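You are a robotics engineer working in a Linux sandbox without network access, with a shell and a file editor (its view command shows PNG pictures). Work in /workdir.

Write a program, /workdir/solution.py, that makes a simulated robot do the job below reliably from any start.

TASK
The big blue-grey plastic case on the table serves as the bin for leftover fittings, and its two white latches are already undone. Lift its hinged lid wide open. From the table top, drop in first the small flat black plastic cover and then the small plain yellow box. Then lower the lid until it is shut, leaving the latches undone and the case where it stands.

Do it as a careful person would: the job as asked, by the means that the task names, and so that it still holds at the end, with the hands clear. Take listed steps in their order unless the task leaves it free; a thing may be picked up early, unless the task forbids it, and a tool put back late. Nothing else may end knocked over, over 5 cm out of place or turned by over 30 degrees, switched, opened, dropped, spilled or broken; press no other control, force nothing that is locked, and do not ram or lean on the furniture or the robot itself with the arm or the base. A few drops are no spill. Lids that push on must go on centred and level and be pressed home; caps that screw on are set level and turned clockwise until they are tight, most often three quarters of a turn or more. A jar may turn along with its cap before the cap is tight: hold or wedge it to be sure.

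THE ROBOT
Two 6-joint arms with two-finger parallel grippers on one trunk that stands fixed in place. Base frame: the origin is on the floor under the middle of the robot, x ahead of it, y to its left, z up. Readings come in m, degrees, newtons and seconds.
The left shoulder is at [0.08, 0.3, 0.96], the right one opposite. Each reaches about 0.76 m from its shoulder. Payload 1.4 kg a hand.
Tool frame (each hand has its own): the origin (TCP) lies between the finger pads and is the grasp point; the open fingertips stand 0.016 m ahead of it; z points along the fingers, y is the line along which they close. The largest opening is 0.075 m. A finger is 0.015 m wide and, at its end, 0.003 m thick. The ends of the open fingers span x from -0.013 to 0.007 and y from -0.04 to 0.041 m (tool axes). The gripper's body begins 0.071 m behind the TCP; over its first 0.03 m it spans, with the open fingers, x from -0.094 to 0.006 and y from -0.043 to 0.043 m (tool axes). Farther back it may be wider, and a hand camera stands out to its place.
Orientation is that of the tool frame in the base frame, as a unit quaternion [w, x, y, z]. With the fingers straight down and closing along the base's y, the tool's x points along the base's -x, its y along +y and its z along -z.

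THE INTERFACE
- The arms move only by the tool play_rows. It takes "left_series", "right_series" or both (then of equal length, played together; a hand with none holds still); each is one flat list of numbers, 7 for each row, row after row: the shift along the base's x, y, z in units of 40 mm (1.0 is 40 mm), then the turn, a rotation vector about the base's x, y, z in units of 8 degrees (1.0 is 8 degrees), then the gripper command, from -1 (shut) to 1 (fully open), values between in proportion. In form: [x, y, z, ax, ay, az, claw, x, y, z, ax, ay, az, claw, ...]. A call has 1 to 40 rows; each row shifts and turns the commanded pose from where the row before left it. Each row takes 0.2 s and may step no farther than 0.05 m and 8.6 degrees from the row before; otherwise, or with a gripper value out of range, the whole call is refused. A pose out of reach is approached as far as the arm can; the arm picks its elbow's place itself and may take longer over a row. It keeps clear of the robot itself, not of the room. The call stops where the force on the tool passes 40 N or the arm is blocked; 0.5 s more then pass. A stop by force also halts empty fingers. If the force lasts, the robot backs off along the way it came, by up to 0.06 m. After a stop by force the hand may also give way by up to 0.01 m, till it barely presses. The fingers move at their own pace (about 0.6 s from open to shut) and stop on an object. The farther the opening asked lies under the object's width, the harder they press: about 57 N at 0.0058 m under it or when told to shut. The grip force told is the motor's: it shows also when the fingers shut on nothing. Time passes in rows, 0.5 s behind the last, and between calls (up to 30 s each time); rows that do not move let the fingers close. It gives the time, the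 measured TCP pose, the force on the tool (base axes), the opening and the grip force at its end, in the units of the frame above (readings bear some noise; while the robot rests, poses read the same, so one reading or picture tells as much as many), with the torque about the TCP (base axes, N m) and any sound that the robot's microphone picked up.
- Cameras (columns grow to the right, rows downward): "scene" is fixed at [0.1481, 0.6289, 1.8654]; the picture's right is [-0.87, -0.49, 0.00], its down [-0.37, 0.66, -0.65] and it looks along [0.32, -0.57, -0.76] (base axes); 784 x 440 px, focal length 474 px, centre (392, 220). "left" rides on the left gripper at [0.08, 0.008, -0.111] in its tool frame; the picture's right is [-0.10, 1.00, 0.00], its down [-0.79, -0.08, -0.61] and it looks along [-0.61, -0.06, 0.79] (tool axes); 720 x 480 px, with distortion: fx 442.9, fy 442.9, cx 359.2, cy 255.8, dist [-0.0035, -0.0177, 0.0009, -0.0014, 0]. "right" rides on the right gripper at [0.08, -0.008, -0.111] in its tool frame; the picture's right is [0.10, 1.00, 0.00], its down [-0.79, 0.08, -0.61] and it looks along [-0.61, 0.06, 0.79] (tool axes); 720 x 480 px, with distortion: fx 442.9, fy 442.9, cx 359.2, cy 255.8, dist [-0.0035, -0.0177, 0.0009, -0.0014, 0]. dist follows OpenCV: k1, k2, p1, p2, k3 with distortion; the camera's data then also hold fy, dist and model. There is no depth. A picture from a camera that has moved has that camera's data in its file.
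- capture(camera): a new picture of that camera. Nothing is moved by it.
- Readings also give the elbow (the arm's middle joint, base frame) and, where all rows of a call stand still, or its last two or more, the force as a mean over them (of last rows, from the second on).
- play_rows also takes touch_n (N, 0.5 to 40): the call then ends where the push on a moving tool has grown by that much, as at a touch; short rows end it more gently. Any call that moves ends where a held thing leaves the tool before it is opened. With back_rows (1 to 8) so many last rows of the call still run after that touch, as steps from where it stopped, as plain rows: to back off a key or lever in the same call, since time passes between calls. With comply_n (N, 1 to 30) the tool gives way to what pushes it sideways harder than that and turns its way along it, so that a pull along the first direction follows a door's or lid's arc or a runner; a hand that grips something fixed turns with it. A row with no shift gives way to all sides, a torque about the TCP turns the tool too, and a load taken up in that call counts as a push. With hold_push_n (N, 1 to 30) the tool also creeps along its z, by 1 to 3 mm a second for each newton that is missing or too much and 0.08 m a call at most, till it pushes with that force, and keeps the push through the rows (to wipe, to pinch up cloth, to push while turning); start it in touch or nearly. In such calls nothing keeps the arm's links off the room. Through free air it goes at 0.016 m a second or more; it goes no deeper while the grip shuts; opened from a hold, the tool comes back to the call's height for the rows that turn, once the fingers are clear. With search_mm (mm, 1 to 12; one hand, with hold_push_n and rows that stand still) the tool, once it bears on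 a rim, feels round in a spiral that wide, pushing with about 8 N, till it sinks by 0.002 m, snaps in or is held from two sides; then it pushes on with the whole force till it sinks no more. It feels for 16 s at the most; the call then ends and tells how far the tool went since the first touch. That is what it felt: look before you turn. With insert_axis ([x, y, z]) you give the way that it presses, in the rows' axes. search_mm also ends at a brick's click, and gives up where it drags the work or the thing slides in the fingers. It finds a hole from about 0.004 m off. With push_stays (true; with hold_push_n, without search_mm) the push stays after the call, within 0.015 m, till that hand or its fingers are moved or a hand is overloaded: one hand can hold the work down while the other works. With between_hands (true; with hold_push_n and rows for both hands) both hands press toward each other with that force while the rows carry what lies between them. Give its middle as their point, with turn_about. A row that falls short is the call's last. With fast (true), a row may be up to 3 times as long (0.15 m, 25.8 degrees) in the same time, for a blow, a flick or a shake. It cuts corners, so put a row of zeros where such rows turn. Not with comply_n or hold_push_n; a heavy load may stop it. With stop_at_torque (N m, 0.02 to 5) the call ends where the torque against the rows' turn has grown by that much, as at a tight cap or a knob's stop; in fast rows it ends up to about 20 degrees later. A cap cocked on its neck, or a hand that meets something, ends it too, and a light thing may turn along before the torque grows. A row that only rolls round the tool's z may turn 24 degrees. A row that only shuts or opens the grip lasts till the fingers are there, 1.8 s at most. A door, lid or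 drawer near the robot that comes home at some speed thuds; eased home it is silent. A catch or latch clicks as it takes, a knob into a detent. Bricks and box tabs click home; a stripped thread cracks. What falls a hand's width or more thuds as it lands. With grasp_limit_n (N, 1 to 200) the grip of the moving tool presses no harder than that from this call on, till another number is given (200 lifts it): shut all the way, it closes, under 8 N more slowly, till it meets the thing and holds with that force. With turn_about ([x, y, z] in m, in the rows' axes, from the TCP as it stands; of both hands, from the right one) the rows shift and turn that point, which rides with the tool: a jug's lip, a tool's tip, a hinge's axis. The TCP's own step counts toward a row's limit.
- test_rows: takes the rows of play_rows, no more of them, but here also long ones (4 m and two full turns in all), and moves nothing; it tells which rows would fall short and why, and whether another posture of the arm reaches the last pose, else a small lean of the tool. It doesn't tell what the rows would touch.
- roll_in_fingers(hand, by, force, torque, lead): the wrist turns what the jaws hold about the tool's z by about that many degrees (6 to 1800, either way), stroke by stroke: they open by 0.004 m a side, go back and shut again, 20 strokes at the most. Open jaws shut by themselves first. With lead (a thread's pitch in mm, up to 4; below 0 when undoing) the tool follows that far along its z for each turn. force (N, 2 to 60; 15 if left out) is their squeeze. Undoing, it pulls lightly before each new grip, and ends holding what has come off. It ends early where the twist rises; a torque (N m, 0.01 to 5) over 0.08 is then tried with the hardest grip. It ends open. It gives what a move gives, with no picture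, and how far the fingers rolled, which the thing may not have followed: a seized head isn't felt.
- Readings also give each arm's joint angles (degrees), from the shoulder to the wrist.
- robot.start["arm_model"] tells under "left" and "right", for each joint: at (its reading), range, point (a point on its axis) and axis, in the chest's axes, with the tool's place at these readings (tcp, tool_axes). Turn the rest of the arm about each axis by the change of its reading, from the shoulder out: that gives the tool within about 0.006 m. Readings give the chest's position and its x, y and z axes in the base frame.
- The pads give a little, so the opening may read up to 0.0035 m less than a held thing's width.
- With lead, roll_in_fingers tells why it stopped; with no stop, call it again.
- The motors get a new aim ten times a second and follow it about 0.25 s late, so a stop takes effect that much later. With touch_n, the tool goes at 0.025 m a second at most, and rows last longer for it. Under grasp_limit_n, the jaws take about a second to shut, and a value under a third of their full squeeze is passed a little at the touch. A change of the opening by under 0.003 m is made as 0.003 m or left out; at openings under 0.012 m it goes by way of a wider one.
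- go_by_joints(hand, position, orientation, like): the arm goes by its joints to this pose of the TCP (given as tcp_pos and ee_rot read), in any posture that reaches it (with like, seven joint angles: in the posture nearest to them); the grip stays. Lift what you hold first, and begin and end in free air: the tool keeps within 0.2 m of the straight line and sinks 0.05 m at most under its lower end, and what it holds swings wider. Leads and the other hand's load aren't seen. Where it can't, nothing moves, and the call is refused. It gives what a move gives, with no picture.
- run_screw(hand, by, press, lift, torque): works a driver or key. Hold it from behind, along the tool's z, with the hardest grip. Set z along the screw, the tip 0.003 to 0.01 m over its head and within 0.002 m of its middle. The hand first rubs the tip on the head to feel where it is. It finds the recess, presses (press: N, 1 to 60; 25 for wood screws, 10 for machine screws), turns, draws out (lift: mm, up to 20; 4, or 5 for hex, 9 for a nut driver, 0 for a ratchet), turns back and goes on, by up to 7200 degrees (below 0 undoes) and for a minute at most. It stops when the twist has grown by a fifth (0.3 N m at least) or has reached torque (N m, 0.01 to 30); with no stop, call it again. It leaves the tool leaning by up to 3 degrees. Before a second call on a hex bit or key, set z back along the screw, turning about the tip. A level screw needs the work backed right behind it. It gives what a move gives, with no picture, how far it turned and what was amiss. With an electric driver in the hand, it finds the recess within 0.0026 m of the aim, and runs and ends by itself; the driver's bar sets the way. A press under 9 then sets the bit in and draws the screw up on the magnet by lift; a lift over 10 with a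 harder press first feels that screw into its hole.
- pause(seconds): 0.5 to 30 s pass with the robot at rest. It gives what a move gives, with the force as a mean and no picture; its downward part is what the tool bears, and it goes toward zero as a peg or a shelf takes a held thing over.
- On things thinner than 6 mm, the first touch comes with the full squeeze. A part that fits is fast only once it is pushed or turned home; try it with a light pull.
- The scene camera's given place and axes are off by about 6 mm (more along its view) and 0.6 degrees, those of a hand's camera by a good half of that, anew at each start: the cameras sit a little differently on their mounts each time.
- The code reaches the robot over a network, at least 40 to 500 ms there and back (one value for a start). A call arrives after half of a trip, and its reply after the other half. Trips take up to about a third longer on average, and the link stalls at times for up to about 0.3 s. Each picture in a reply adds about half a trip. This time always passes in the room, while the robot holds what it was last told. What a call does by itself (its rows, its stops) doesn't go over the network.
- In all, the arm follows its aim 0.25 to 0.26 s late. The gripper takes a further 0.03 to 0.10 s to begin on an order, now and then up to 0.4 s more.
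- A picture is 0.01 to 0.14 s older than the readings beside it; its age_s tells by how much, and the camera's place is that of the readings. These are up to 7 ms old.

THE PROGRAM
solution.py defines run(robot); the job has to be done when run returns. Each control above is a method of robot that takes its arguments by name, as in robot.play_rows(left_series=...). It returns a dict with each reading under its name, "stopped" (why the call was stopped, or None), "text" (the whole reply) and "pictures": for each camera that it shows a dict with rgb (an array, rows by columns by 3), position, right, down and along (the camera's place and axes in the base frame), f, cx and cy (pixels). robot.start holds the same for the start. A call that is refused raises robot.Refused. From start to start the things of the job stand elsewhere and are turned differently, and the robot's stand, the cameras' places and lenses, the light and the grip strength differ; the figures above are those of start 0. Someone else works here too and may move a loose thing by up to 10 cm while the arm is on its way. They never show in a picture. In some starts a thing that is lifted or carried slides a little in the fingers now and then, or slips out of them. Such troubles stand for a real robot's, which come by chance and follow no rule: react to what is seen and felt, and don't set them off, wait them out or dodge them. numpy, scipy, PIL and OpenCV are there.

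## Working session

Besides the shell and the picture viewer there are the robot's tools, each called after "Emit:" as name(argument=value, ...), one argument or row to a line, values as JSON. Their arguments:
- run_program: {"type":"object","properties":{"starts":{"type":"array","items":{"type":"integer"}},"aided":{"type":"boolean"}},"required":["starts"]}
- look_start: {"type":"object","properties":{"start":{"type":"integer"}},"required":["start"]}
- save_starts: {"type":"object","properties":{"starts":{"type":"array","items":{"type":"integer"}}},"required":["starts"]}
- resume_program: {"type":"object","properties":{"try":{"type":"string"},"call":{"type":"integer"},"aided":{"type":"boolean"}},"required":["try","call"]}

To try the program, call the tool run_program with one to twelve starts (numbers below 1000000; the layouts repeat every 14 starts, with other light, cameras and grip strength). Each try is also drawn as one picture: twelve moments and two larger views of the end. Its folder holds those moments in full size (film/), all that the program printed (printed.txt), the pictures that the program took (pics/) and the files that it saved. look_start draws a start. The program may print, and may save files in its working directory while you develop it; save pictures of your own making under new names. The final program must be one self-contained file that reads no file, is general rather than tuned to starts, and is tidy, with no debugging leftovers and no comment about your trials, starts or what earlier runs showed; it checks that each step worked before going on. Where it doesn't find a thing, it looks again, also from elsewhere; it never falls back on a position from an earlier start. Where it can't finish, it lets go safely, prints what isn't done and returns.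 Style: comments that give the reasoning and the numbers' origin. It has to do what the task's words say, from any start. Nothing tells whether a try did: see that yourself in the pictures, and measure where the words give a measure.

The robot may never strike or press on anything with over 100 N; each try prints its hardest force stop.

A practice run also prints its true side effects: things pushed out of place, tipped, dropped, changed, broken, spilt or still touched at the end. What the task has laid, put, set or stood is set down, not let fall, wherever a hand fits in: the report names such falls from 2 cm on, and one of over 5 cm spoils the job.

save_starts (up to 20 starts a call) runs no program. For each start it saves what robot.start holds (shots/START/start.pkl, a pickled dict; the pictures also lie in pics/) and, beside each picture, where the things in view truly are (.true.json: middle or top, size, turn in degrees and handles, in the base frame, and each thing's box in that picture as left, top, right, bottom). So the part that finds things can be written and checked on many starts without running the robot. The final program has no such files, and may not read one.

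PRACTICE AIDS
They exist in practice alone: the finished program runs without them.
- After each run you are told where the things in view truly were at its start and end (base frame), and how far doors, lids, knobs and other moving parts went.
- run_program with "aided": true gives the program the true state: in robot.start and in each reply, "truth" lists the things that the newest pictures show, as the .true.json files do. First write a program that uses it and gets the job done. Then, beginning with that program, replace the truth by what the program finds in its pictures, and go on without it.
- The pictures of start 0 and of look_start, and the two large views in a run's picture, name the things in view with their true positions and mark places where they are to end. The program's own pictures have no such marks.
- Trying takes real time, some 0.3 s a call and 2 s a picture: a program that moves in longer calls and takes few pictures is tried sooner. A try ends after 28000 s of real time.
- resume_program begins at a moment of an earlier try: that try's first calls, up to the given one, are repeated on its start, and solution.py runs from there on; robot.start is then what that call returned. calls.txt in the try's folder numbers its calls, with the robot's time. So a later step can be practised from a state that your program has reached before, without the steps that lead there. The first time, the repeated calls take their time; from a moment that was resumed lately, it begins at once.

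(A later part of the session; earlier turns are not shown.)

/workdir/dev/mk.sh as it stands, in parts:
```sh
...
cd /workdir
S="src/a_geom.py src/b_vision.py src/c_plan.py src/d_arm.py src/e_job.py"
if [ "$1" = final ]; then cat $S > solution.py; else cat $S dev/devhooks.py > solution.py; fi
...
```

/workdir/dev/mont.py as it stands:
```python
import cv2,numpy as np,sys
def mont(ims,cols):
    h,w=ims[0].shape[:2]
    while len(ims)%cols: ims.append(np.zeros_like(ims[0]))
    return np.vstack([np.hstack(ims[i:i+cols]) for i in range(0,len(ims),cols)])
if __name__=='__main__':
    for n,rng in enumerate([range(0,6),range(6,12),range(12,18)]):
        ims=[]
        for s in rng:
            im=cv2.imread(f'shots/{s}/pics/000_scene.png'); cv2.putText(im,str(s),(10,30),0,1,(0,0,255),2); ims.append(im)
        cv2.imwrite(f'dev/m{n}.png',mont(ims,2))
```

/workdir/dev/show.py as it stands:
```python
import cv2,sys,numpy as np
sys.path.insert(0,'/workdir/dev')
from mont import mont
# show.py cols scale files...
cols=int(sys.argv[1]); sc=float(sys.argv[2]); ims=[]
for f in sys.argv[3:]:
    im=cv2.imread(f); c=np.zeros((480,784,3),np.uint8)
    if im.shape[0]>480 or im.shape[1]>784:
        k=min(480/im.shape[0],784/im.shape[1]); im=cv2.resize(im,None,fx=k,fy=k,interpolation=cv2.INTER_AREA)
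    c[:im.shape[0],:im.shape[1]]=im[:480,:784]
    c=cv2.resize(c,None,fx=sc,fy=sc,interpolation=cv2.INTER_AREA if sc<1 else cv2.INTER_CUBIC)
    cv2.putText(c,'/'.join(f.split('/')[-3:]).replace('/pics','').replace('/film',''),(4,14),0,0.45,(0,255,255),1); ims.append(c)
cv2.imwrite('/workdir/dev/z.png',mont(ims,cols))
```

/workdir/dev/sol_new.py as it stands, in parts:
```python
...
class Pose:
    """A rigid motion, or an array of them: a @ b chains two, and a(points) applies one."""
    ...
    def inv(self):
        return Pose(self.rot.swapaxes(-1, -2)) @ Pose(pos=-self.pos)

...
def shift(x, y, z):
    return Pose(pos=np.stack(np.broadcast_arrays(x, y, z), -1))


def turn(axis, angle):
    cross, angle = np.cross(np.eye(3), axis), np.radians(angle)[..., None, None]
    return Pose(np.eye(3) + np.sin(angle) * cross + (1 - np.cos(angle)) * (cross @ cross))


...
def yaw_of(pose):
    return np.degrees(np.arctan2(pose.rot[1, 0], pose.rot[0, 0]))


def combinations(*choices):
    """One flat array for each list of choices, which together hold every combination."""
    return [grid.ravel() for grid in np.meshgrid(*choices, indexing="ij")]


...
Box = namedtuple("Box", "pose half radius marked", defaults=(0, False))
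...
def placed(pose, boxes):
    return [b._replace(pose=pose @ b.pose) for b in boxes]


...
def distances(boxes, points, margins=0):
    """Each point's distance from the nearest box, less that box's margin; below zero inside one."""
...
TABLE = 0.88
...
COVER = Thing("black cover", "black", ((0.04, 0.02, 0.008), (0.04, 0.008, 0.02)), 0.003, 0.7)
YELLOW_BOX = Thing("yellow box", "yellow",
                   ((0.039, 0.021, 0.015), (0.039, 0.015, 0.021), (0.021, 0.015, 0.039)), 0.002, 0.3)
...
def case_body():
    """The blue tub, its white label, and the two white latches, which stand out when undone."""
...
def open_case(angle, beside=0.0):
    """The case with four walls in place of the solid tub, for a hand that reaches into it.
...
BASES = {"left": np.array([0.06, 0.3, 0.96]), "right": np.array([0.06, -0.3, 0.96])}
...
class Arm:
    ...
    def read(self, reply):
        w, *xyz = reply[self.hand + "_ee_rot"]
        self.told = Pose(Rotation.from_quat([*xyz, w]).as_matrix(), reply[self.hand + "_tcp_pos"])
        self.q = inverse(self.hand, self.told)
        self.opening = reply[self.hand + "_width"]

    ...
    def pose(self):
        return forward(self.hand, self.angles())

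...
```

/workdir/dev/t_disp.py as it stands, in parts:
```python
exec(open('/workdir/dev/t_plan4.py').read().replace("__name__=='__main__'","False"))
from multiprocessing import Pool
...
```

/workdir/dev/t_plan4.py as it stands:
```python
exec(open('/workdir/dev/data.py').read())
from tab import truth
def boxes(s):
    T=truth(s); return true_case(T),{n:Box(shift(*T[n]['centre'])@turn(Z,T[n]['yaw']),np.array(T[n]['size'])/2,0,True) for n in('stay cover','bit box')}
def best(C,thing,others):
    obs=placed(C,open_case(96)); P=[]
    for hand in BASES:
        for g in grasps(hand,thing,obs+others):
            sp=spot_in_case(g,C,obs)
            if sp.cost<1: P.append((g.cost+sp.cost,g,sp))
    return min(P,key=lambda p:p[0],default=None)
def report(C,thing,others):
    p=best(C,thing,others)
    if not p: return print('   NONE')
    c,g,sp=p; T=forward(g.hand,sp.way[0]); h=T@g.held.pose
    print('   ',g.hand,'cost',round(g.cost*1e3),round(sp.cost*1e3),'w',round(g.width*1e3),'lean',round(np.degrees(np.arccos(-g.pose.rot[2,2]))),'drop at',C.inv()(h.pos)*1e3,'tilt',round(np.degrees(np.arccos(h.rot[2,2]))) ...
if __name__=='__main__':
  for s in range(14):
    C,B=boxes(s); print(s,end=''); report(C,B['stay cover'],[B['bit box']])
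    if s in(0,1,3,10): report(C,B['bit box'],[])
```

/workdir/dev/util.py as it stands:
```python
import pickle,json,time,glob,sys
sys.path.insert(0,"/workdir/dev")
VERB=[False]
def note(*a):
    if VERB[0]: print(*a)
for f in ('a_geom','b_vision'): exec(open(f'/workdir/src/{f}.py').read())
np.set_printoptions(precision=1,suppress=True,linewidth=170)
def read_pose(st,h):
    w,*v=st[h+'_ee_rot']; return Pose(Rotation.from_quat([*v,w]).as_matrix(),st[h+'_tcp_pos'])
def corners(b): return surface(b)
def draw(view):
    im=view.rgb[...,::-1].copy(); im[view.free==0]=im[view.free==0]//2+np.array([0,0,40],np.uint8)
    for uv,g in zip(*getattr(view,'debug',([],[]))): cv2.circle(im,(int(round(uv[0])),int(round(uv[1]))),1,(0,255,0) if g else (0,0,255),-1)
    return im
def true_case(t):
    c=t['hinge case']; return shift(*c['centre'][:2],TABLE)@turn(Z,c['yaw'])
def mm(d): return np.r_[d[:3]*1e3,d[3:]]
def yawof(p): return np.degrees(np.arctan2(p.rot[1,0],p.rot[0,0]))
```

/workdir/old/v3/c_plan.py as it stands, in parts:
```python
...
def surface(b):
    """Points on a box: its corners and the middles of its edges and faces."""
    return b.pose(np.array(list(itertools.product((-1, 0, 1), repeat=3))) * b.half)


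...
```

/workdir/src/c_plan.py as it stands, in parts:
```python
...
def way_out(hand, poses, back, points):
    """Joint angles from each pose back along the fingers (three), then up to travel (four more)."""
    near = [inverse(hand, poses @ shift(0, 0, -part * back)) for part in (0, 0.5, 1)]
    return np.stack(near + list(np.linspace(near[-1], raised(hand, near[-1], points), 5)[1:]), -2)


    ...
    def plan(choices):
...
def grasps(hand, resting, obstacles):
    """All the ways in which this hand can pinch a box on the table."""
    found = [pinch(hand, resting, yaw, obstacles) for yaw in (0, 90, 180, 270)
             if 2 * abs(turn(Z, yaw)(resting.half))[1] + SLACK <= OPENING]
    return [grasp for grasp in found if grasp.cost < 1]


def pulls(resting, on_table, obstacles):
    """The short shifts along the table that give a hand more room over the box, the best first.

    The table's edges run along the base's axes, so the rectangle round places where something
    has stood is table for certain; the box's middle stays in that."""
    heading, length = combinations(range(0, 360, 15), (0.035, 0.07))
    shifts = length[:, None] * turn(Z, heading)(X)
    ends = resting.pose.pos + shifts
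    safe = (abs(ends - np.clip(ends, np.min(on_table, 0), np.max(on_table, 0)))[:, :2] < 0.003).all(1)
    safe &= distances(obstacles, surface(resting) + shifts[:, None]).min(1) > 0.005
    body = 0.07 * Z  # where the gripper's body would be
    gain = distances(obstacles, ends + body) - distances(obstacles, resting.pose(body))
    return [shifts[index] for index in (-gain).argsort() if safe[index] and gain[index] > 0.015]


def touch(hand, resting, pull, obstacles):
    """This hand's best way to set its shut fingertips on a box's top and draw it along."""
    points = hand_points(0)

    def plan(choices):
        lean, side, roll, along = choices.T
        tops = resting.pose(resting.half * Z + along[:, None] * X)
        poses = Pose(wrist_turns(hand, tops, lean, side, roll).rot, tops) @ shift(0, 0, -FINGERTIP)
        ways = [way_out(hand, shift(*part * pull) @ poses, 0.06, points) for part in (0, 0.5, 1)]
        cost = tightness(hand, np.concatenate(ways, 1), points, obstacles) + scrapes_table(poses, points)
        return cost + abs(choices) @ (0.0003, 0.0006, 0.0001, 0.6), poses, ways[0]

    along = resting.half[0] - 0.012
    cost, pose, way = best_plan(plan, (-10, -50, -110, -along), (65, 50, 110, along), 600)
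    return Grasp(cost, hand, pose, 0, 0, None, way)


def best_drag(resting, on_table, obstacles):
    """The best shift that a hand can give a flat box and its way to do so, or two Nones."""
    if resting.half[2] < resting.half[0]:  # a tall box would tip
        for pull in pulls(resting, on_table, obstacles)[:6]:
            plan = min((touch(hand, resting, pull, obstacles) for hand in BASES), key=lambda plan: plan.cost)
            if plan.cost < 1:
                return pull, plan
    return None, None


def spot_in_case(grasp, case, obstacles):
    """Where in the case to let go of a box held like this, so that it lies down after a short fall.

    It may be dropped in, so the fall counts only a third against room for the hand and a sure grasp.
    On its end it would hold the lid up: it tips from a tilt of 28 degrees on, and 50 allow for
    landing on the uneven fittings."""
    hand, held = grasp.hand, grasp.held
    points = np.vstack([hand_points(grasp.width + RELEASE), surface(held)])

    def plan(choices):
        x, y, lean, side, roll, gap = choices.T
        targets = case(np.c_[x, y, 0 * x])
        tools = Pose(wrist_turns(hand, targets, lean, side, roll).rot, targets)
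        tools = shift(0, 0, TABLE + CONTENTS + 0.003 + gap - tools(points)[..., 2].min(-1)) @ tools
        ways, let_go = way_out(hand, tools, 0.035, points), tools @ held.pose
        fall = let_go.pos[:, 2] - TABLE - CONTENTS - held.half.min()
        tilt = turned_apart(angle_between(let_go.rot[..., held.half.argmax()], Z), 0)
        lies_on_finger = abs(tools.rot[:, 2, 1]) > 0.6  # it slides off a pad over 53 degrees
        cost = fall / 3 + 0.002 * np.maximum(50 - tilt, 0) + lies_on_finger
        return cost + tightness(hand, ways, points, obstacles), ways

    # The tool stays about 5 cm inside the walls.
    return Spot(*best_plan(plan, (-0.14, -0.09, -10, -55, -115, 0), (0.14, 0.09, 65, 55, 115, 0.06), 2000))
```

View /workdir/dev/z.png

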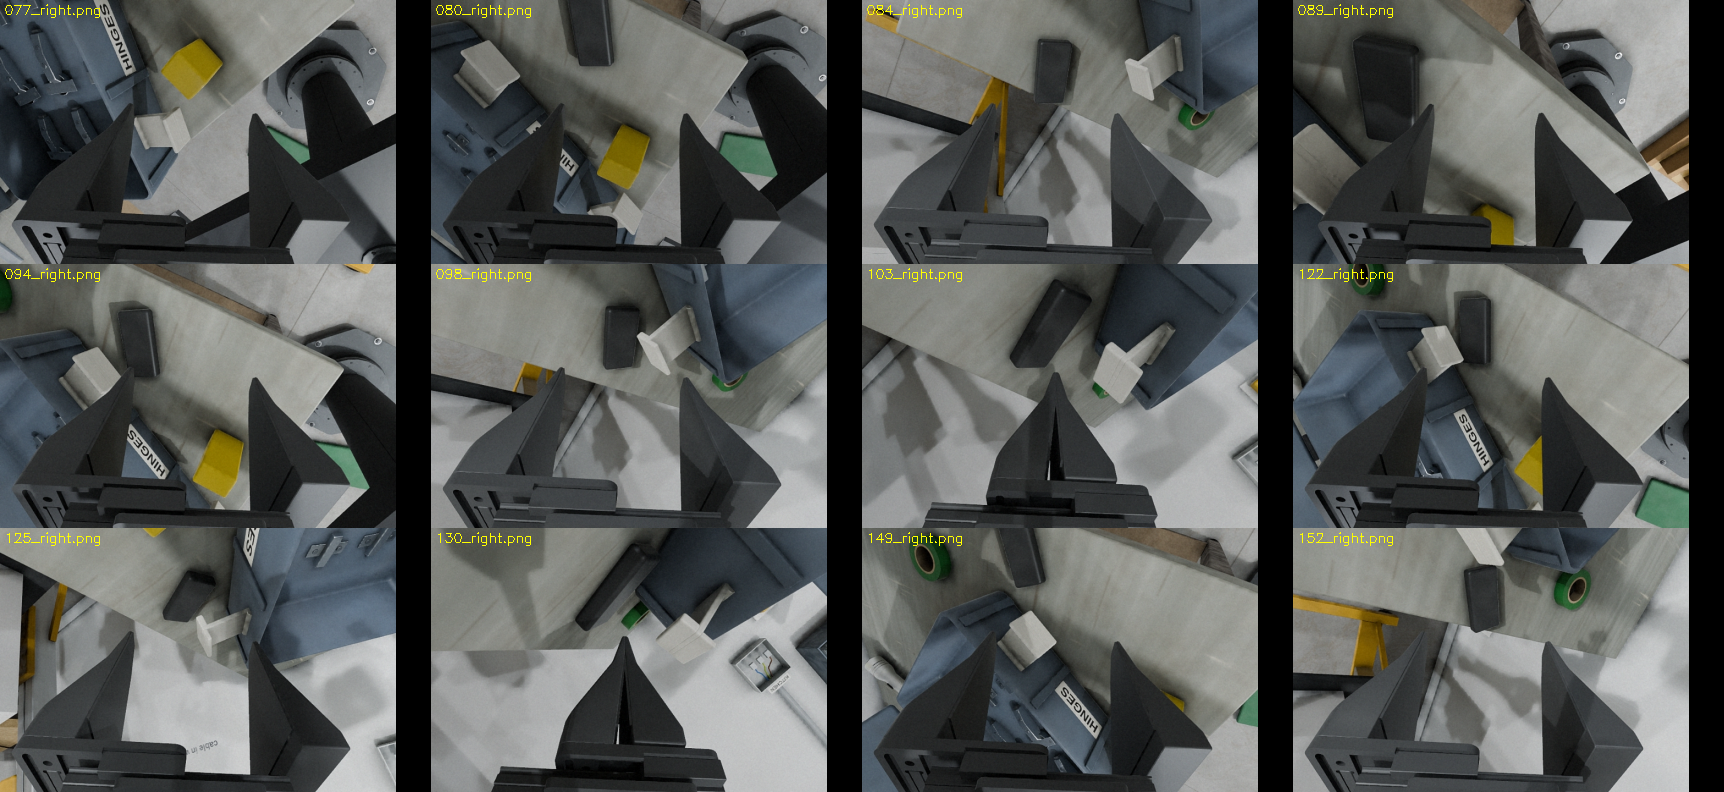

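```bash
cd /workdir && nproc && cat dev/data.py | head -30; cat dev/tab.py | head -20; cat > dev/t_drag1.py <<'EOF'
exec(open('/workdir/dev/t_plan4.py').read().replace("__name__=='__main__'","False"))
import time
C=shift(0.57,0.16,TABLE)@turn(Z,-30); B=Box(shift(0.41,-0.01,0.919)@turn(Z,180),np.array(YELLOW_BOX.rests[2]))
obs=placed(C,open_case(96))+[B]
for x in np.arange(0.50,0.65,0.02):
    t=Box(shift(x,-0.119,TABLE+0.008)@turn(Z,117),np.array(COVER.rests[0]))
    t0=time.time(); G=[g for h in BASES for g in grasps(h,t,obs)]; t1=time.time()
    known=[t.pose.pos,(0.503,-0.121,0.888),*C([(a*0.165,c*0.115,0) for a in(-1,1) for c in(-1,1)]),B.pose.pos]
    P=pulls(t,known,obs); pull,plan=best_drag(t,known,obs); t2=time.time()
    print(round(x,2),[(g.hand,round(g.cost*1e3)) for g in G],'pulls',len(P),pull if pull is None else np.round(pull*1e3),plan and round(plan.cost*1e3),'times',round(t1-t0,2),round(t2-t1,2))
    print('     back:',[(round(l*1e3),round(min(touch(h,t,np.array([-l,0,0]),obs).cost for h in BASES)*1e3)) for l in(0.035,0.07,0.1)])
EOF
python3 dev/t_drag1.py
```

```text
2
exec(open('/workdir/dev/util.py').read())
for f in ('c_plan',): exec(open(f'/workdir/src/{f}.py').read())
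def load(run):
    return pickle.load(open(f'/workdir/runs/{run}/log.pkl','rb'))
def view_of(s,state=None):
    pic=dict(s['pic']); pic['rgb']=cv2.imdecode(pic['rgb'],cv2.IMREAD_COLOR)
    v=View(pic,s['name'],s['q']); e=Estimate(); st=s['state'] if state is None else state
    n=min(len(st),len(e.state)); e.state[:n]=st[:n]; e.correct(v)
    for h,(q,o) in s['arms'].items():
        for part in arm_parts(h,q+e.offsets(h),o,h==s['name']): v.hide(part)
    return v,e
def true_lid(s): return s['truth'].get('hinge case lid',{}).get('now')
import json,pickle,numpy as np,glob,sys
def truth(s):
    T={}
    for c in ['left','right','scene']:
        for t in json.load(open(f'shots/{s}/pics/000_{c}.true.json'))['things']: T[t['name']]=t
    return T
if __name__=='__main__':
  for s in range(20):
    T=truth(s); d=pickle.load(open(f'shots/{s}/start.pkl','rb'))
    g=lambda n,k: T.get(n,{}).get(k)
    print(s,'case',g('hinge case','centre'),g('hinge case','yaw'),g('hinge case','size'),'h',g('hinge case lid','handles'),'cov',g('stay cover','centre'),g('stay cover','yaw'),'box',g('bit box','centre'),g('bit box','yaw'),g('bit box','size'))
    print('    L',d['left_tcp_pos'],'R',d['right_tcp_pos'],'chest',d['chest position'],'cam',d['pictures']['scene']['position'],d['pictures']['scene']['f'], 'drawer',g('socket parts drawer','centre'),g('socket parts drawer','axis'), 'tape',g('insulating tape','centre'))
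0.5 [('left', 52), ('right', 20), ('right', 11)] pulls 3 [-35.   0.   0.] 5 times 0.65 1.2
     back: [(35, 5), (70, 5), (100, 5)]
0.52 [('left', 70), ('right', 44), ('right', 27)] pulls 3 [-70.   0.   0.] 7 times 0.47 1.07
     back: [(35, 7), (70, 7), (100, 7)]
0.54 [('right', 49)] pulls 4 [-70.   0.   0.] 8 times 0.42 1.03
     back: [(35, 8), (70, 8), (100, 8)]
0.56 [] pulls 4 [-70.   0.   0.] 10 times 0.46 1.23
     back: [(35, 10), (70, 10), (100, 10)]
0.58 [] pulls 2 [-70.   0.   0.] 11 times 0.37 1.33
     back: [(35, 10), (70, 11), (100, 11)]
0.6 [] pulls 4 [35.  0.  0.] 17 times 0.22 1.33
     back: [(35, 12), (70, 12), (100, 12)]
0.62 [] pulls 0 None None times 0.19 0.0
     back: [(35, 16), (70, 16), (100, 16)]
0.64 [] pulls 0 None None times 0.15 0.0
     back: [(35, 17), (70, 17), (100, 17)]
```

```bash
cd /workdir && python3 - <<'EOF'
import re
p='src/c_plan.py'; s=open(p).read()
old=s[s.index('def pulls('):s.index('def touch(')]
new='''def pulls(resting, on_table, obstacles):
    """The short shifts along the table that keep a box on it and clear of the obstacles.

    The table's edges run along the base's axes, so the rectangle round places where something
    has stood is table for certain; the box's middle stays in that."""
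    heading, length = combinations(range(0, 360, 15), (0.035, 0.07, 0.1))
    shifts = length[:, None] * turn(Z, heading)(X)
    ends = resting.pose.pos + shifts
    safe = (abs(ends - np.clip(ends, np.min(on_table, 0), np.max(on_table, 0)))[:, :2] < 0.003).all(1)
    for part in (0.5, 1):
        safe &= distances(obstacles, surface(resting) + part * shifts[:, None]).min(1) > 0.005
    return shifts[safe]


'''
s=s.replace(old,new)
old=s[s.index('def best_drag('):s.index('def spot_in_case(')]
new='''def best_drag(resting, on_table, obstacles):
    """The shift of a flat box that leaves the easiest grasp and a hand's way to give it, or two Nones."""
    def cost_after(pull):
        moved = resting._replace(pose=shift(*pull) @ resting.pose)
        easiest = min((grasp.cost for hand in BASES for grasp in grasps(hand, moved, obstacles)), default=1)
        return easiest + 0.2 * np.linalg.norm(pull)  # the shorter, the less it can run into

    if resting.half[2] < resting.half[0]:  # a tall box would tip
        shifts = pulls(resting, on_table, obstacles)
        costs = np.array([cost_after(pull) for pull in shifts])
        for pull in shifts[costs.argsort()[:(costs < cost_after(np.zeros(3))).sum()]]:
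            plan = min((touch(hand, resting, pull, obstacles) for hand in BASES), key=lambda plan: plan.cost)
            if plan.cost < 1:
                return pull, plan
    return None, None


'''
s=s.replace(old,new); open(p,'w').write(s)
EOF
python3 dev/t_drag1.py | grep -v back; grep -rn "DRAG" runs/*/log.txt | head -20
```

```text
0.5 [('left', 52), ('right', 20), ('right', 11)] pulls 33 [-34.   9.   0.] 5 times 0.56 16.67
0.52 [('left', 70), ('right', 44), ('right', 27)] pulls 31 [-35.   0.   0.] 7 times 0.51 14.69
0.54 [('right', 49)] pulls 30 [-70.   0.   0.] 8 times 0.41 11.54
0.56 [] pulls 27 [-70.   0.   0.] 10 times 0.34 11.31
0.58 [] pulls 24 [-100.    0.    0.] 11 times 0.36 9.77
0.6 [] pulls 25 [-100.    0.    0.] 12 times 0.19 8.17
0.62 [] pulls 18 [-100.    0.    0.] 16 times 0.23 6.7
0.64 [] pulls 17 [-100.    0.    0.] 17 times 0.2 5.67
runs/020_start103/log.txt:28:DRAG right asked [-70.   0.   0.] went [-55.    2.8   0.3] aim-told [-21.6  -4.6 -18.5] [7.2 0.5 5.5]
runs/020_start103/log.txt:29:DRAG right asked [-70.   0.   0.] went [-66.5   0.4   0.1] aim-told [-25.2  -5.2 -17.6] [ 1.1 -0.6  1.7]
runs/020_start105/log.txt:38:DRAG right asked [-35.   0.   0.] went [-17.7   3.6   0.2] aim-told [-17.4  -4.1 -14.3] [6.7 1.6 5.1]
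runs/020_start105/log.txt:39:DRAG right asked [-35.   0.   0.] went [-33.8   1.3  -0. ] aim-told [-18.6  -5.5 -12.8] [2.3 0.1 4.1]
runs/020_start19/log.txt:28:DRAG right asked [-70.   0.   0.] went [-53.6   2.9   0.4] aim-told [-19.1  -3.6 -18.9] [5.2 0.9 5.8]
runs/020_start19/log.txt:29:DRAG right asked [-70.   0.   0.] went [-69.8   1.6   0.5] aim-told [-19.4  -5.5 -18.3] [5.7 1.1 3.7]
runs/020_start7/log.txt:28:DRAG right asked [-35.   0.   0.] went [-15.5   2.9  -0.6] aim-told [-21.   -3.5 -15.9] [8.  1.7 7.4]
runs/020_start7/log.txt:29:DRAG right asked [-35.   0.   0.] went [-33.7   1.   -0.4] aim-told [-22.3  -4.7 -13.6] [5.5 2.6 4.8]
runs/026_start5018/log.txt:34:DRAG right asked [-70.   0.   0.] went [-56.9   2.4   0.8] aim-told [-19.6  -4.7 -19.6] [6.4 1.2 6. ]
runs/026_start5018/log.txt:35:DRAG right asked [-70.   0.   0.] went [-65.5   1.5   0.5] aim-told [-24.1  -6.6 -19.2] [2.5 0.1 4.2]
runs/027_start5003/log.txt:30:DRAG right asked [-70.   0.   0.] went [-51.9   3.8   0.1] aim-told [-24.5  -4.6 -20.1] [8.3 1.4 6.2]
runs/027_start5003/log.txt:31:DRAG right asked [-70.   0.   0.] went [-69.7   1.2  -0.1] aim-told [-25.1  -6.1 -18. ] [-1.  -1.5  3. ]
runs/027_start5005/log.txt:38:DRAG right asked [-18.1 -67.6   0. ] went [ -8.5 -56.   -0.6] aim-told [-12.3 -13.2 -14.9] [8.2 4.8 4.9]
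runs/027_start5005/log.txt:39:DRAG right asked [-18.1 -67.6   0. ] went [-17.  -68.1  -1.2] aim-told [-13.7 -12.5 -12.7] [-2.3 -0.4  1.4]
runs/027_start5005/log.txt:49:DRAG right asked [-30.3 -17.5   0. ] went [-15.1  -9.4  -0.4] aim-told [-17.7  -9.7 -14.7] [8.  4.7 5.5]
runs/027_start5005/log.txt:50:DRAG right asked [-30.3 -17.5   0. ] went [-30.9 -18.3  -0.2] aim-told [-17.2  -8.8 -13.2] [7.2 3.6 5. ]
runs/027_start5019/log.txt:30:DRAG right asked [-35.   0.   0.] went [-16.3   2.9  -0.1] aim-told [-19.5  -2.9 -16.5] [9.5 1.9 5.1]
runs/027_start5019/log.txt:31:DRAG right asked [-35.   0.   0.] went [-34.8   1.   -0.2] aim-told [-19.7  -4.1 -14.8] [-2.4 -2.1  3. ]
```

```bash
cd /workdir && cat > dev/t_disp2.py <<'EOF'
import os
os.environ['OMP_NUM_THREADS']=os.environ['OPENBLAS_NUM_THREADS']='1'
exec(open('/workdir/dev/t_plan4.py').read().replace("__name__=='__main__'","False"))
from multiprocessing import Pool
mode,count,version=sys.argv[1],int(sys.argv[2]),sys.argv[3]
if version=='old': exec(open('/workdir/old/src_45d710b2/c_plan.py').read())
def easiest(t,obs):
    return min((g.cost for h in BASES for g in grasps(h,t,obs)),default=9)
def one(k):
    rng=np.random.default_rng(k); s=k%14
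    C,B=boxes(s); name='stay cover' if mode=='cover' else 'bit box'; b=B[name]; others=[B['bit box']] if mode=='cover' else []
    obs=placed(C,open_case(96))+others
    half=b.half if mode!='lying' else np.array(YELLOW_BOX.rests[k//14%2])
    while True:
        d=rng.uniform(0.03,0.1)*turn(Z,rng.uniform(0,360))(X); p=b.pose.pos+d; p[2]=TABLE+half[2]
        t=Box(Pose(pos=p)@turn(Z,yaw_of(b.pose)+rng.uniform(-30,30)+(mode=='lying')*rng.uniform(0,180)),half)
        if p[0]>C.pos[0]-0.21 and p[1]>C.pos[1]-0.305 and distances(placed(C,case_body())+others,surface(t)).min()>0.004: break
    c=easiest(t,obs); txt=f"k{k} s{s} {np.round(C.inv()(p)*1e3)} yaw {round(yaw_of(C.inv()@t.pose))} h {half[2]*2e3} "
    known=[t.pose.pos,*C([(a*0.165,e*0.115,0) for a in(-1,1) for e in(-1,1)]),B['bit box'].pose.pos]
    if k%3: known.append(B['stay cover'].pose.pos)
    for n in range(3):
        if c<=0.04: break
        pull,plan=best_drag(t,known,obs)
        txt+=f"cost {round(c*1e3)} "
        if pull is None: txt+=f'nodrag({len(pulls(t,known,obs))}) '; break
        t=t._replace(pose=shift(*rng.uniform(0.85,1)*pull+rng.normal(0,0.002,3)*(1,1,0))@t.pose@turn(Z,rng.normal(0,4))); txt+=f'pull {np.round(pull[:2]*1e3)} '
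        known.append(t.pose.pos); c=easiest(t,obs)
    return c, txt+f"-> {round(c*1e3)}"
if __name__=='__main__':
    with Pool(2) as p: R=p.map(one,range(count),chunksize=2)
    print(mode,version,len(R),'none',sum(r[0]>1 for r in R),'over 40:',sum(r[0]>0.04 for r in R),'needed pulls',sum('cost' in r[1] for r in R),'pulls in all',sum(r[1].count('pull ') for r in R))
    for r in sorted(R,reverse=True)[:16]: print(r[1])
EOF
time python3 dev/t_disp2.py cover 420 old
```

```text
cover old 420 none 8 over 40: 25 needed pulls 102 pulls in all 94
k61 s5 [ 175. -216.    8.] yaw 30 h 16.0 cost 9000 nodrag(0) -> 9000
k397 s5 [ 167. -196.    8.] yaw -26 h 16.0 cost 9000 pull [ 68. -18.] cost 9000 pull [70.  0.] cost 9000 nodrag(0) -> 9000
k355 s5 [ 152. -209.    8.] yaw -20 h 16.0 cost 9000 pull [ 30. -18.] cost 9000 nodrag(0) -> 9000
k330 s8 [  19. -218.    8.] yaw 26 h 16.0 cost 9000 nodrag(0) -> 9000
k27 s13 [ -59. -286.    8.] yaw -137 h 16.0 cost 9000 nodrag(0) -> 9000
k217 s7 [ 162. -228.    8.] yaw 173 h 16.0 cost 9000 pull [35.  0.] cost 9000 nodrag(0) -> 9000
k215 s5 [ 186. -177.    8.] yaw 30 h 16.0 cost 9000 pull [ 68. -18.] cost 81 pull [61. 35.] cost 9000 pull [  9. -34.] -> 9000
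k165 s11 [  15. -241.    8.] yaw 20 h 16.0 cost 9000 nodrag(0) -> 9000
k381 s3 [ -51. -277.    8.] yaw -173 h 16.0 cost 66 nodrag(0) -> 66
k219 s9 [  19. -222.    8.] yaw -113 h 16.0 cost 66 nodrag(0) -> 66
k19 s5 [ 181. -241.    8.] yaw -14 h 16.0 cost 70 pull [35.  0.] cost 64 nodrag(0) -> 64
k48 s6 [  46. -202.    8.] yaw -8 h 16.0 cost 63 nodrag(0) -> 63
k159 s5 [  25. -224.    8.] yaw 30 h 16.0 cost 55 nodrag(0) -> 55
k39 s11 [ -30. -286.    8.] yaw 26 h 16.0 cost 54 nodrag(0) -> 54
k51 s9 [  48. -196.    8.] yaw -114 h 16.0 cost 51 nodrag(0) -> 51
k117 s5 [  72. -202.    8.] yaw 12 h 16.0 cost 62 pull [-30.  17.] cost 51 nodrag(0) -> 51
real	3m23.002s
user	6m21.083s
sys	0m17.741s
```

```bash
cd /workdir && time python3 dev/t_disp2.py cover 420 new
```

```text
Still running in the background as job /tmp/bash_jobs.1000/c53b4e487396 (pid 12724).
```

```bash
cat /tmp/bash_jobs.1000/c53b4e487396/std*
```

```text
real	13m0.580s
user	25m1.646s
sys	0m30.606s
cover new 420 none 0 over 40: 5 needed pulls 102 pulls in all 100
k381 s3 [ -51. -277.    8.] yaw -173 h 16.0 cost 66 nodrag(0) -> 66
k48 s6 [  46. -202.    8.] yaw -8 h 16.0 cost 63 nodrag(6) -> 63
k51 s9 [  48. -196.    8.] yaw -114 h 16.0 cost 51 nodrag(3) -> 51
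k327 s5 [  95. -175.    8.] yaw 5 h 16.0 cost 9000 pull [-70.   0.] cost 41 nodrag(5) -> 41
k135 s9 [  29. -225.    8.] yaw -108 h 16.0 cost 41 nodrag(8) -> 41
k250 s12 [  70. -246.    8.] yaw 0 h 16.0 -> 40
k232 s8 [   6. -263.    8.] yaw 36 h 16.0 -> 40
k369 s5 [  38. -225.    8.] yaw -11 h 16.0 -> 40
k2 s2 [ -48. -293.    8.] yaw 61 h 16.0 -> 39
k0 s0 [ -57. -292.    8.] yaw 177 h 16.0 -> 39
k360 s10 [  30. -237.    8.] yaw 167 h 16.0 -> 39
k171 s3 [ -33. -288.    8.] yaw 173 h 16.0 -> 38
k330 s8 [  19. -218.    8.] yaw 26 h 16.0 cost 9000 pull [35.  0.] -> 37
k282 s2 [ -17. -252.    8.] yaw 55 h 16.0 cost 9000 pull [70.  0.] -> 37
k38 s10 [  32. -233.    8.] yaw -173 h 16.0 -> 37
k226 s2 [  14. -258.    8.] yaw 39 h 16.0 -> 37
```

```bash
cd /workdir && python3 - <<'EOF'
p='src/c_plan.py'; s=open(p).read()
s=s.replace('''    for part in (0.5, 1):
        safe &= distances(obstacles, surface(resting) + part * shifts[:, None]).min(1) > 0.005
''','''    for part in (0.25, 0.5, 0.75, 1):  # it may begin in touch with something, but ends 5 mm clear
        safe &= distances(obstacles, surface(resting) + part * shifts[:, None]).min(1) > 0.005 * part
''')
s=s.replace('''        ways = [way_out(hand, shift(*part * pull) @ poses, 0.06, points) for part in (0, 0.5, 1)]
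''','''        ways = [way_out(hand, shift(*part * pull) @ poses, 0.06, points) for part in np.linspace(0, 1, 4)]
''')
old=s[s.index('def best_drag('):s.index('def spot_in_case(')]
new='''def best_drag(resting, on_table, obstacles):
    """The shift of a flat box that leaves the easiest grasp and a hand's way to give it, or two Nones."""
    def cost_after(pull):
        moved = resting._replace(pose=shift(*pull) @ resting.pose)
        easiest = min((grasp.cost for hand in BASES for grasp in grasps(hand, moved, obstacles)), default=1)
        return easiest + 0.2 * np.linalg.norm(pull)  # the shorter, the less it can run into

    if resting.half[2] > resting.half[0]:  # a tall box would tip
        return None, None
    shifts = pulls(resting, on_table, obstacles)
    costs, as_it_lies = np.array([cost_after(pull) for pull in shifts]), cost_after(np.zeros(3))
    drags = [(costs[index] + plan.cost, shifts[index], plan)
             for index in costs.argsort()[:8] if costs[index] < as_it_lies
             for hand in BASES if (plan := touch(hand, resting, shifts[index], obstacles)).cost < 1]
    return min(drags, key=lambda drag: drag[0], default=(0, None, None))[1:]


'''
s=s.replace(old,new); open(p,'w').write(s)
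EOF
python3 dev/t_drag1.py | grep -v back; (python3 dev/t_disp2.py cover 420 new; python3 dev/t_disp2.py lying 140 new;  python3 dev/t_disp2.py box 210 new) > dev/disp_out.txt 2>&1
```

```text
0.5 [('left', 52), ('right', 20), ('right', 11)] pulls 33 [-34.   9.   0.] 5 times 0.89 25.74
0.52 [('left', 70), ('right', 44), ('right', 27)] pulls 31 [-35.   0.   0.] 7 times 0.6 28.1
0.54 [('right', 49)] pulls 30 [-70.   0.   0.] 8 times 0.49 26.57
0.56 [] pulls 27 [-70.   0.   0.] 10 times 0.4 20.64
0.58 [] pulls 24 [-100.    0.    0.] 11 times 0.31 19.32
0.6 [] pulls 24 [-100.    0.    0.] 12 times 0.2 14.09
0.62 [] pulls 18 [-100.    0.    0.] 16 times 0.22 7.52
0.64 [] pulls 18 [-100.    0.    0.] 17 times 0.18 5.28
Still running in the background as job /tmp/bash_jobs.1000/f8fa973622af (pid 12940).
```

```bash
cat /workdir/dev/disp_out.txt
```

```text
cover new 420 none 0 over 40: 5 needed pulls 102 pulls in all 100
k381 s3 [ -51. -277.    8.] yaw -173 h 16.0 cost 66 nodrag(0) -> 66
k48 s6 [  46. -202.    8.] yaw -8 h 16.0 cost 63 nodrag(5) -> 63
k51 s9 [  48. -196.    8.] yaw -114 h 16.0 cost 51 nodrag(3) -> 51
k327 s5 [  95. -175.    8.] yaw 5 h 16.0 cost 9000 pull [-70.   0.] cost 41 nodrag(5) -> 41
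k135 s9 [  29. -225.    8.] yaw -108 h 16.0 cost 41 nodrag(8) -> 41
k250 s12 [  70. -246.    8.] yaw 0 h 16.0 -> 40
k232 s8 [   6. -263.    8.] yaw 36 h 16.0 -> 40
k369 s5 [  38. -225.    8.] yaw -11 h 16.0 -> 40
k2 s2 [ -48. -293.    8.] yaw 61 h 16.0 -> 39
k0 s0 [ -57. -292.    8.] yaw 177 h 16.0 -> 39
k360 s10 [  30. -237.    8.] yaw 167 h 16.0 -> 39
k171 s3 [ -33. -288.    8.] yaw 173 h 16.0 -> 38
k330 s8 [  19. -218.    8.] yaw 26 h 16.0 cost 9000 pull [35.  0.] -> 37
k282 s2 [ -17. -252.    8.] yaw 55 h 16.0 cost 9000 pull [70.  0.] -> 37
k38 s10 [  32. -233.    8.] yaw -173 h 16.0 -> 37
k226 s2 [  14. -258.    8.] yaw 39 h 16.0 -> 37
```

```bash
tail -n +18 /workdir/dev/disp_out.txt
```

```text
lying new 140 none 0 over 40: 0 needed pulls 31 pulls in all 31
k115 s3 [ -44. -199.   15.] yaw -69 h 30.0 -> 40
k136 s10 [ -31. -195.   21.] yaw -106 h 42.0 -> 39
k22 s8 [   3. -200.   21.] yaw 22 h 42.0 -> 38
k105 s7 [  13. -193.   21.] yaw -83 h 42.0 -> 38
k63 s7 [   8. -196.   15.] yaw -77 h 30.0 -> 37
k30 s2 [-100. -231.   15.] yaw -68 h 30.0 -> 36
k36 s8 [ -96. -222.   15.] yaw -54 h 30.0 -> 36
k64 s8 [ -24. -200.   15.] yaw -55 h 30.0 -> 32
k11 s11 [ -87. -247.   15.] yaw -139 h 30.0 -> 31
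k1 s1 [  11. -213.   15.] yaw -1 h 30.0 -> 30
k20 s6 [-101. -241.   21.] yaw -79 h 42.0 -> 30
k81 s11 [ -19. -192.   21.] yaw 4 h 42.0 cost 60 pull [-25. -25.] -> 29
k122 s10 [  40. -222.   15.] yaw -64 h 30.0 -> 29
k21 s7 [  15. -198.   21.] yaw -134 h 42.0 -> 28
k52 s10 [  11. -205.   21.] yaw -153 h 42.0 -> 27
k3 s3 [ -69. -195.   15.] yaw -27 h 30.0 cost 59 pull [ -0. -35.] -> 27
box new 210 none 2 over 40: 8 needed pulls 8 pulls in all 0
k135 s9 [ -59. -182.   39.] yaw -125 h 78.0 cost 9000 nodrag(12) -> 9000
k107 s9 [ -19. -173.   39.] yaw -155 h 78.0 cost 9000 nodrag(29) -> 9000
k111 s13 [ -54. -186.   39.] yaw -150 h 78.0 cost 56 nodrag(13) -> 56
k113 s1 [ -50. -192.   39.] yaw -171 h 78.0 cost 55 nodrag(27) -> 55
k36 s8 [ -46. -181.   39.] yaw -160 h 78.0 cost 52 nodrag(12) -> 52
k75 s5 [ -50. -182.   39.] yaw -140 h 78.0 cost 47 nodrag(13) -> 47
k187 s5 [  -9. -181.   39.] yaw -139 h 78.0 cost 43 nodrag(29) -> 43
k178 s10 [   4. -167.   39.] yaw -180 h 78.0 cost 43 nodrag(28) -> 43
k79 s9 [ -44. -192.   39.] yaw -151 h 78.0 -> 39
k202 s6 [-104. -235.   39.] yaw -146 h 78.0 -> 39
k120 s8 [ -20. -170.   39.] yaw -173 h 78.0 -> 39
k100 s2 [  39. -189.   39.] yaw -156 h 78.0 -> 38
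k56 s0 [  12. -180.   39.] yaw -121 h 78.0 -> 38
k130 s4 [ -21. -175.   39.] yaw -162 h 78.0 -> 37
k16 s2 [   5. -182.   39.] yaw -128 h 78.0 -> 35
k72 s2 [  21. -180.   39.] yaw -166 h 78.0 -> 34
```

```bash
cd /workdir && awk 'NR>=88 && NR<=165{printf "%s %s %s | ", $1,$2,$4}' runs/054_start4054/calls.txt; echo; ls runs/054_start4054/pics/*.png | xargs -n1 basename | tr '\n' ' '; cd runs/054_start4054/pics && python3 ../../../dev/show.py 4 0.55 $(ls *.png | awk -F_ '$1>=105 && $1<=215' | head -16)
```

```text
88 228.9 pause | 89 229.1 capture | 90 231.5 play_rows | 91 232.6 play_rows | 92 233.4 play_rows | 93 234.3 play_rows | 94 235.1 play_rows | 95 236.0 play_rows | 96 237.1 play_rows | 97 240.1 play_rows | 98 241.4 play_rows | 99 244.9 play_rows | 100 246.2 play_rows | 101 247.4 play_rows | 102 249.1 play_rows | 103 250.9 play_rows | 104 253.2 play_rows | 105 254.4 pause | 106 254.5 capture | 107 264.5 play_rows | 108 272.8 play_rows | 109 273.9 pause | 110 274.1 capture | 111 287.9 play_rows | 112 294.6 play_rows | 113 296.4 play_rows | 114 297.6 pause | 115 297.7 capture | 116 300.3 play_rows | 117 301.4 play_rows | 118 302.2 play_rows | 119 303.2 play_rows | 120 304.1 play_rows | 121 304.9 play_rows | 122 308.0 play_rows | 123 309.3 play_rows | 124 312.6 play_rows | 125 313.9 play_rows | 126 315.1 play_rows | 127 316.8 play_rows | 128 318.6 play_rows | 129 324.2 play_rows | 130 325.3 pause | 131 325.4 capture | 132 331.3 play_rows | 133 338.8 play_rows | 134 339.9 pause | 135 340.1 capture | 136 352.0 play_rows | 137 358.7 play_rows | 138 360.5 play_rows | 139 361.6 pause | 140 361.8 capture | 141 364.5 play_rows | 142 365.7 play_rows | 143 366.6 play_rows | 144 367.4 play_rows | 145 368.3 play_rows | 146 369.1 play_rows | 147 370.1 play_rows | 148 373.4 play_rows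 | 149 374.6 play_rows | 150 377.3 play_rows | 151 384.9 play_rows | 152 387.6 play_rows | 153 388.9 play_rows | 154 390.3 play_rows | 155 392.2 play_rows | 156 396.9 play_rows | 157 401.3 play_rows | 158 402.4 pause | 159 402.6 capture | 160 408.1 play_rows | 161 411.9 play_rows | 162 413.1 pause | 163 413.2 capture | 164 417.4 play_rows | 165 418.7 pause | 
000_left.png 000_right.png 000_scene.png 007_scene.png 011_right.png 015_left.png 019_left.png 024_right.png 028_right.png 038_left.png 059_scene.png 063_right.png 069_left.png 074_right.png 078_right.png 083_right.png 104_right.png 109_left.png 115_right.png 134_right.png 139_left.png 145_right.png 163_right.png 167_left.png 173_right.png 194_right.png 198_left.png 202_left.png 213_right.png 216_right.png 232_scene.png 235_right.png 
```

View /workdir/dev/z.png

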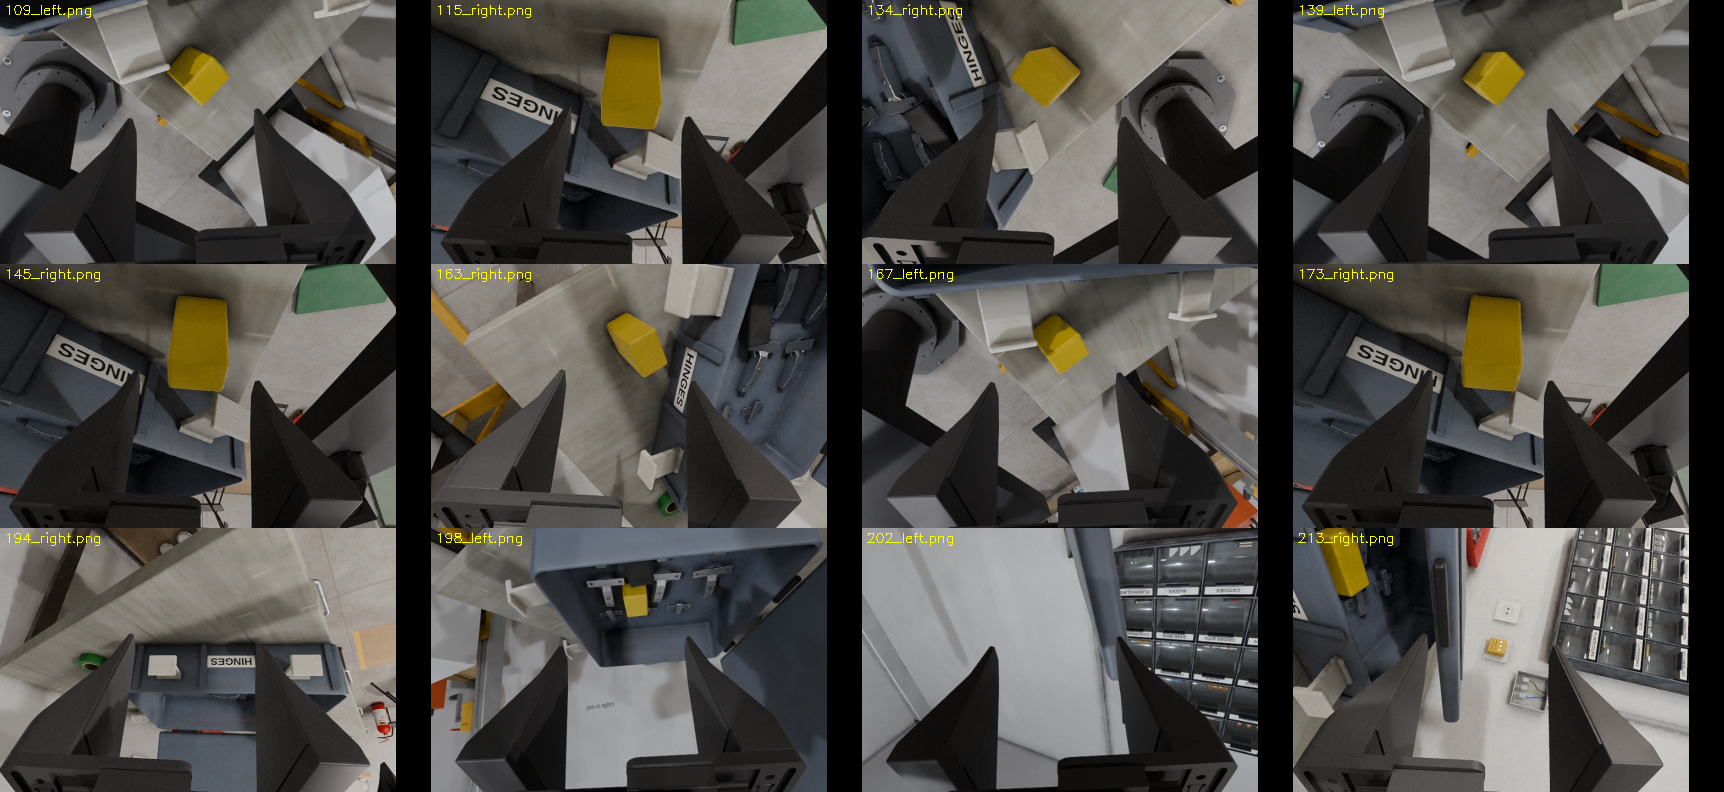

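```bash
cd /workdir && sed -n 97,100p runs/054_start4054/calls.txt | cut -c1-300; head -3 runs/054_start4054/calls.txt | cut -c1-300; cat > solution.py <<'EOF'
import numpy as np
def show(tag,robot,rep):
    t={x['name']:x for x in robot.capture(camera='right').get('truth') or []}.get('bit box')
    print(tag,rep.get('stopped'),np.round(rep['right_tcp_pos'],4),'w',rep['right_width'],'F',rep['right_finger_force'],rep['right_wrist_force'],t and (t['centre'],t['tilt']))
def run(robot):
    show('start',robot,robot.start)
    print({k:v for k,v in {x['name']:x for x in robot.capture(camera='right').get('truth') or []}.get('bit box',{}).items()})
    for k in range(6):
        rep=robot.play_rows(right_series=[0,0,0.5,0,0,0,-1])
        show(k,robot,rep)
        if rep['stopped']: print(rep['text'][:400])
EOF
```

```text
97 240.1 s play_rows
98 241.4 s play_rows
99 244.9 s play_rows
100 246.2 s play_rows
1 2.6 s play_rows
2 4.9 s play_rows
3 7.6 s play_rows
```

Emit:
resume_program(
  try="054_start4054",
  call=98,
  aided=true,
)

```text
start 4054: the program ran to its end; ended at 249 s after 14 calls; force stops 0; side effects: none; picture: runs/056_start4054/film.png
truly, at the start (base frame, m): hinge case lid middle [0.57, 0.159, 0.994], turned to -0.0 degrees (shut 0.0, open 100.0); stay cover middle [0.453, -0.125, 0.888], turned 15.0 degrees; hinge case middle [0.57, 0.16, 0.93], turned -30.0 degrees; bit box middle [0.41, -0.01, 0.919], turned -180.0 degrees; hinge case right latch middle [0.574, -0.053, 0.952], turned to 80.0 degrees (shut 0.0, open 80.0); pipe bender lever middle [0.532, 0.592, 0.945], turned to 0.0 degrees (shut 0.0, open 100.0); hinge case left latch middle [0.384, 0.057, 0.952], turned to 80.0 degrees (shut 0.0, open 80.0); socket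 parts drawer middle [0.524, 0.157, 0.749], slid to 0.0 (shut 0.0, open 0.372); last length of the pipe in the bender middle [0.58, 0.574, 0.92], turned to 0.0 degrees (shut 0.0, open 30.0); breakers drawer middle [0.524, 0.612, 0.749], slid to 0.0 (shut 0.0, open 0.372); small wall unit middle [0.41, -0.68, 0.725], turned -90.0 degrees; pipe bender roller middle [0.556, 0.71, 0.92], turned to 0.0 degrees (shut 0.0, open 360.0)
truly, at the end (base frame, m): hinge case lid middle [0.658, 0.313, 1.128], turned to 96.1 degrees (shut 0.0, open 100.0); stay cover middle [0.482, 0.172, 0.9], turned -21.0 degrees; hinge case middle [0.57, 0.16, 0.93], turned -30.0 degrees; bit box middle [0.41, 0.005, 0.919], turned 150.0 degrees; hinge case left latch middle [0.384, 0.057, 0.952], turned to 80.0 degrees (shut 0.0, open 80.0); hinge case right latch middle [0.574, -0.053, 0.952], turned to 80.0 degrees (shut 0.0, open 80.0); cup hinge middle [0.522, 0.085, 0.895], turned -32.0 degrees; cup hinge middle [0.419, 0.146, 0.895], turned -29.0 degrees; hinge plate middle [0.6, 0.031, 0.889], turned -24.0 degrees; cup hinge middle [0.568, 0.164, 0.895], turned -35.0 degrees; cup hinge middle [0.464, 0.224, 0.895], turned -28.0 degrees; hinge plate middle [0.636, 0.095, 0.889], turned -36.0 degrees; cup hinge middle [0.509, 0.302, 0.895], turned -36.0 degrees; hinge plate middle [0.673, 0.158, 0.889], turned -30.0 degrees; socket parts drawer middle [0.524, 0.157, 0.749], slid to 0.0 (shut 0.0, open 0.372); cup hinge middle [0.612, 0.241, 0.895], turned -24.0 degrees
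truly, parts that move: hinge case lid turns from 0 (shut) to 100 (open) degrees: -0 at the start, -0 to 96.1 on the way, 96.1 at the end; hinge case right latch turns from 0 (shut) to 80 (open) degrees: 80 at the start, 80 to 80 on the way, 80 at the end; pipe bender lever turns from 0 (shut) to 100 (open) degrees: 0 at the start, 0 to 0 on the way, 0 at the end; hinge case left latch turns from 0 (shut) to 80 (open) degrees: 80 at the start, 80 to 80 on the way, 80 at the end; socket parts drawer slides from 0 (shut) to 372 (open) mm: 0 at the start, 0 to 0 on the way, 0 at the end; last length of the pipe in the bender turns from 0 (shut) to 30 (open) degrees: 0 at the start, 0 to 0 on the way, 0 at the end; breakers drawer slides from 0 (shut) to 372 (open) mm: 0 at the start, 0 to 0 on the way, 0 at the end; pipe bender roller turns from 0 (shut) to 360 (open) degrees: 0 at the start, 0 to 0 on the way, 0 at the end
start None [ 0.4074 -0.0122  0.936 ] w 0.0416 F 14.8 [2.3, 1.5, -0.1] ([0.41, -0.01, 0.919], 0)
{'name': 'bit box', 'centre': [0.41, -0.01, 0.919], 'size': [0.042, 0.03, 0.078], 'yaw': 180.0, 'tilt': 0, 'foot_top_z': [0.88, 0.958]}
0 None [ 0.4057 -0.0125  0.9554] w 0.0416 F 8.0 [4.1, 2.0, -1.6] ([0.409, -0.011, 0.919], 1)
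1 None [ 0.4065 -0.0121  0.9817] w 0.0423 F 0.1 [-8.2, -6.9, -4.2] ([0.41, 0.005, 0.919], 0)
2 stopped in row 1 (right hand): the held thing left the tool; the commanded pose is now the measured one [ 0.4055 -0.012   0.9863] w 0.0192 F 0.1 [-1.6, -1.5, -0.9] ([0.41, 0.005, 0.919], 0)
clock: 245.5
left_tcp_pos: [0.2873, 0.4569, 1.0742]
left_ee_rot: [0.252, -0.283, 0.922, 0.073]
left_wrist_force: [0.9, 0.3, 0.7]
left_torque: [0.04, 0.07, 0.0]
left_width: 0.0749
left_finger_force: 0.0
left_joint angles: [-35.0, -13.9, 0.0, 97.4, 66.2, 89.2, -0.6]
left_elbow: [0.024, 0.2749, 1.2159]
right_tcp_pos: [0.4055, -0.012, 0.9863]
right_ee_rot: [0.13, -0.681, 0.711, 0.121]
right_wrist_forc
3 None [ 0.4052 -0.0124  1.0109] w 0.0 F 23.7 [0.4, -0.3, 0.7] ([0.41, 0.005, 0.919], 0)
4 None [ 0.4065 -0.0123  1.0295] w 0.0 F 23.2 [-8.7, -6.4, -4.8] ([0.41, 0.005, 0.919], 0)
5 None [ 0.408  -0.0118  1.031 ] w 0.0 F 23.3 [-10.2, -7.5, -7.3] ([0.41, 0.005, 0.919], 0)
```

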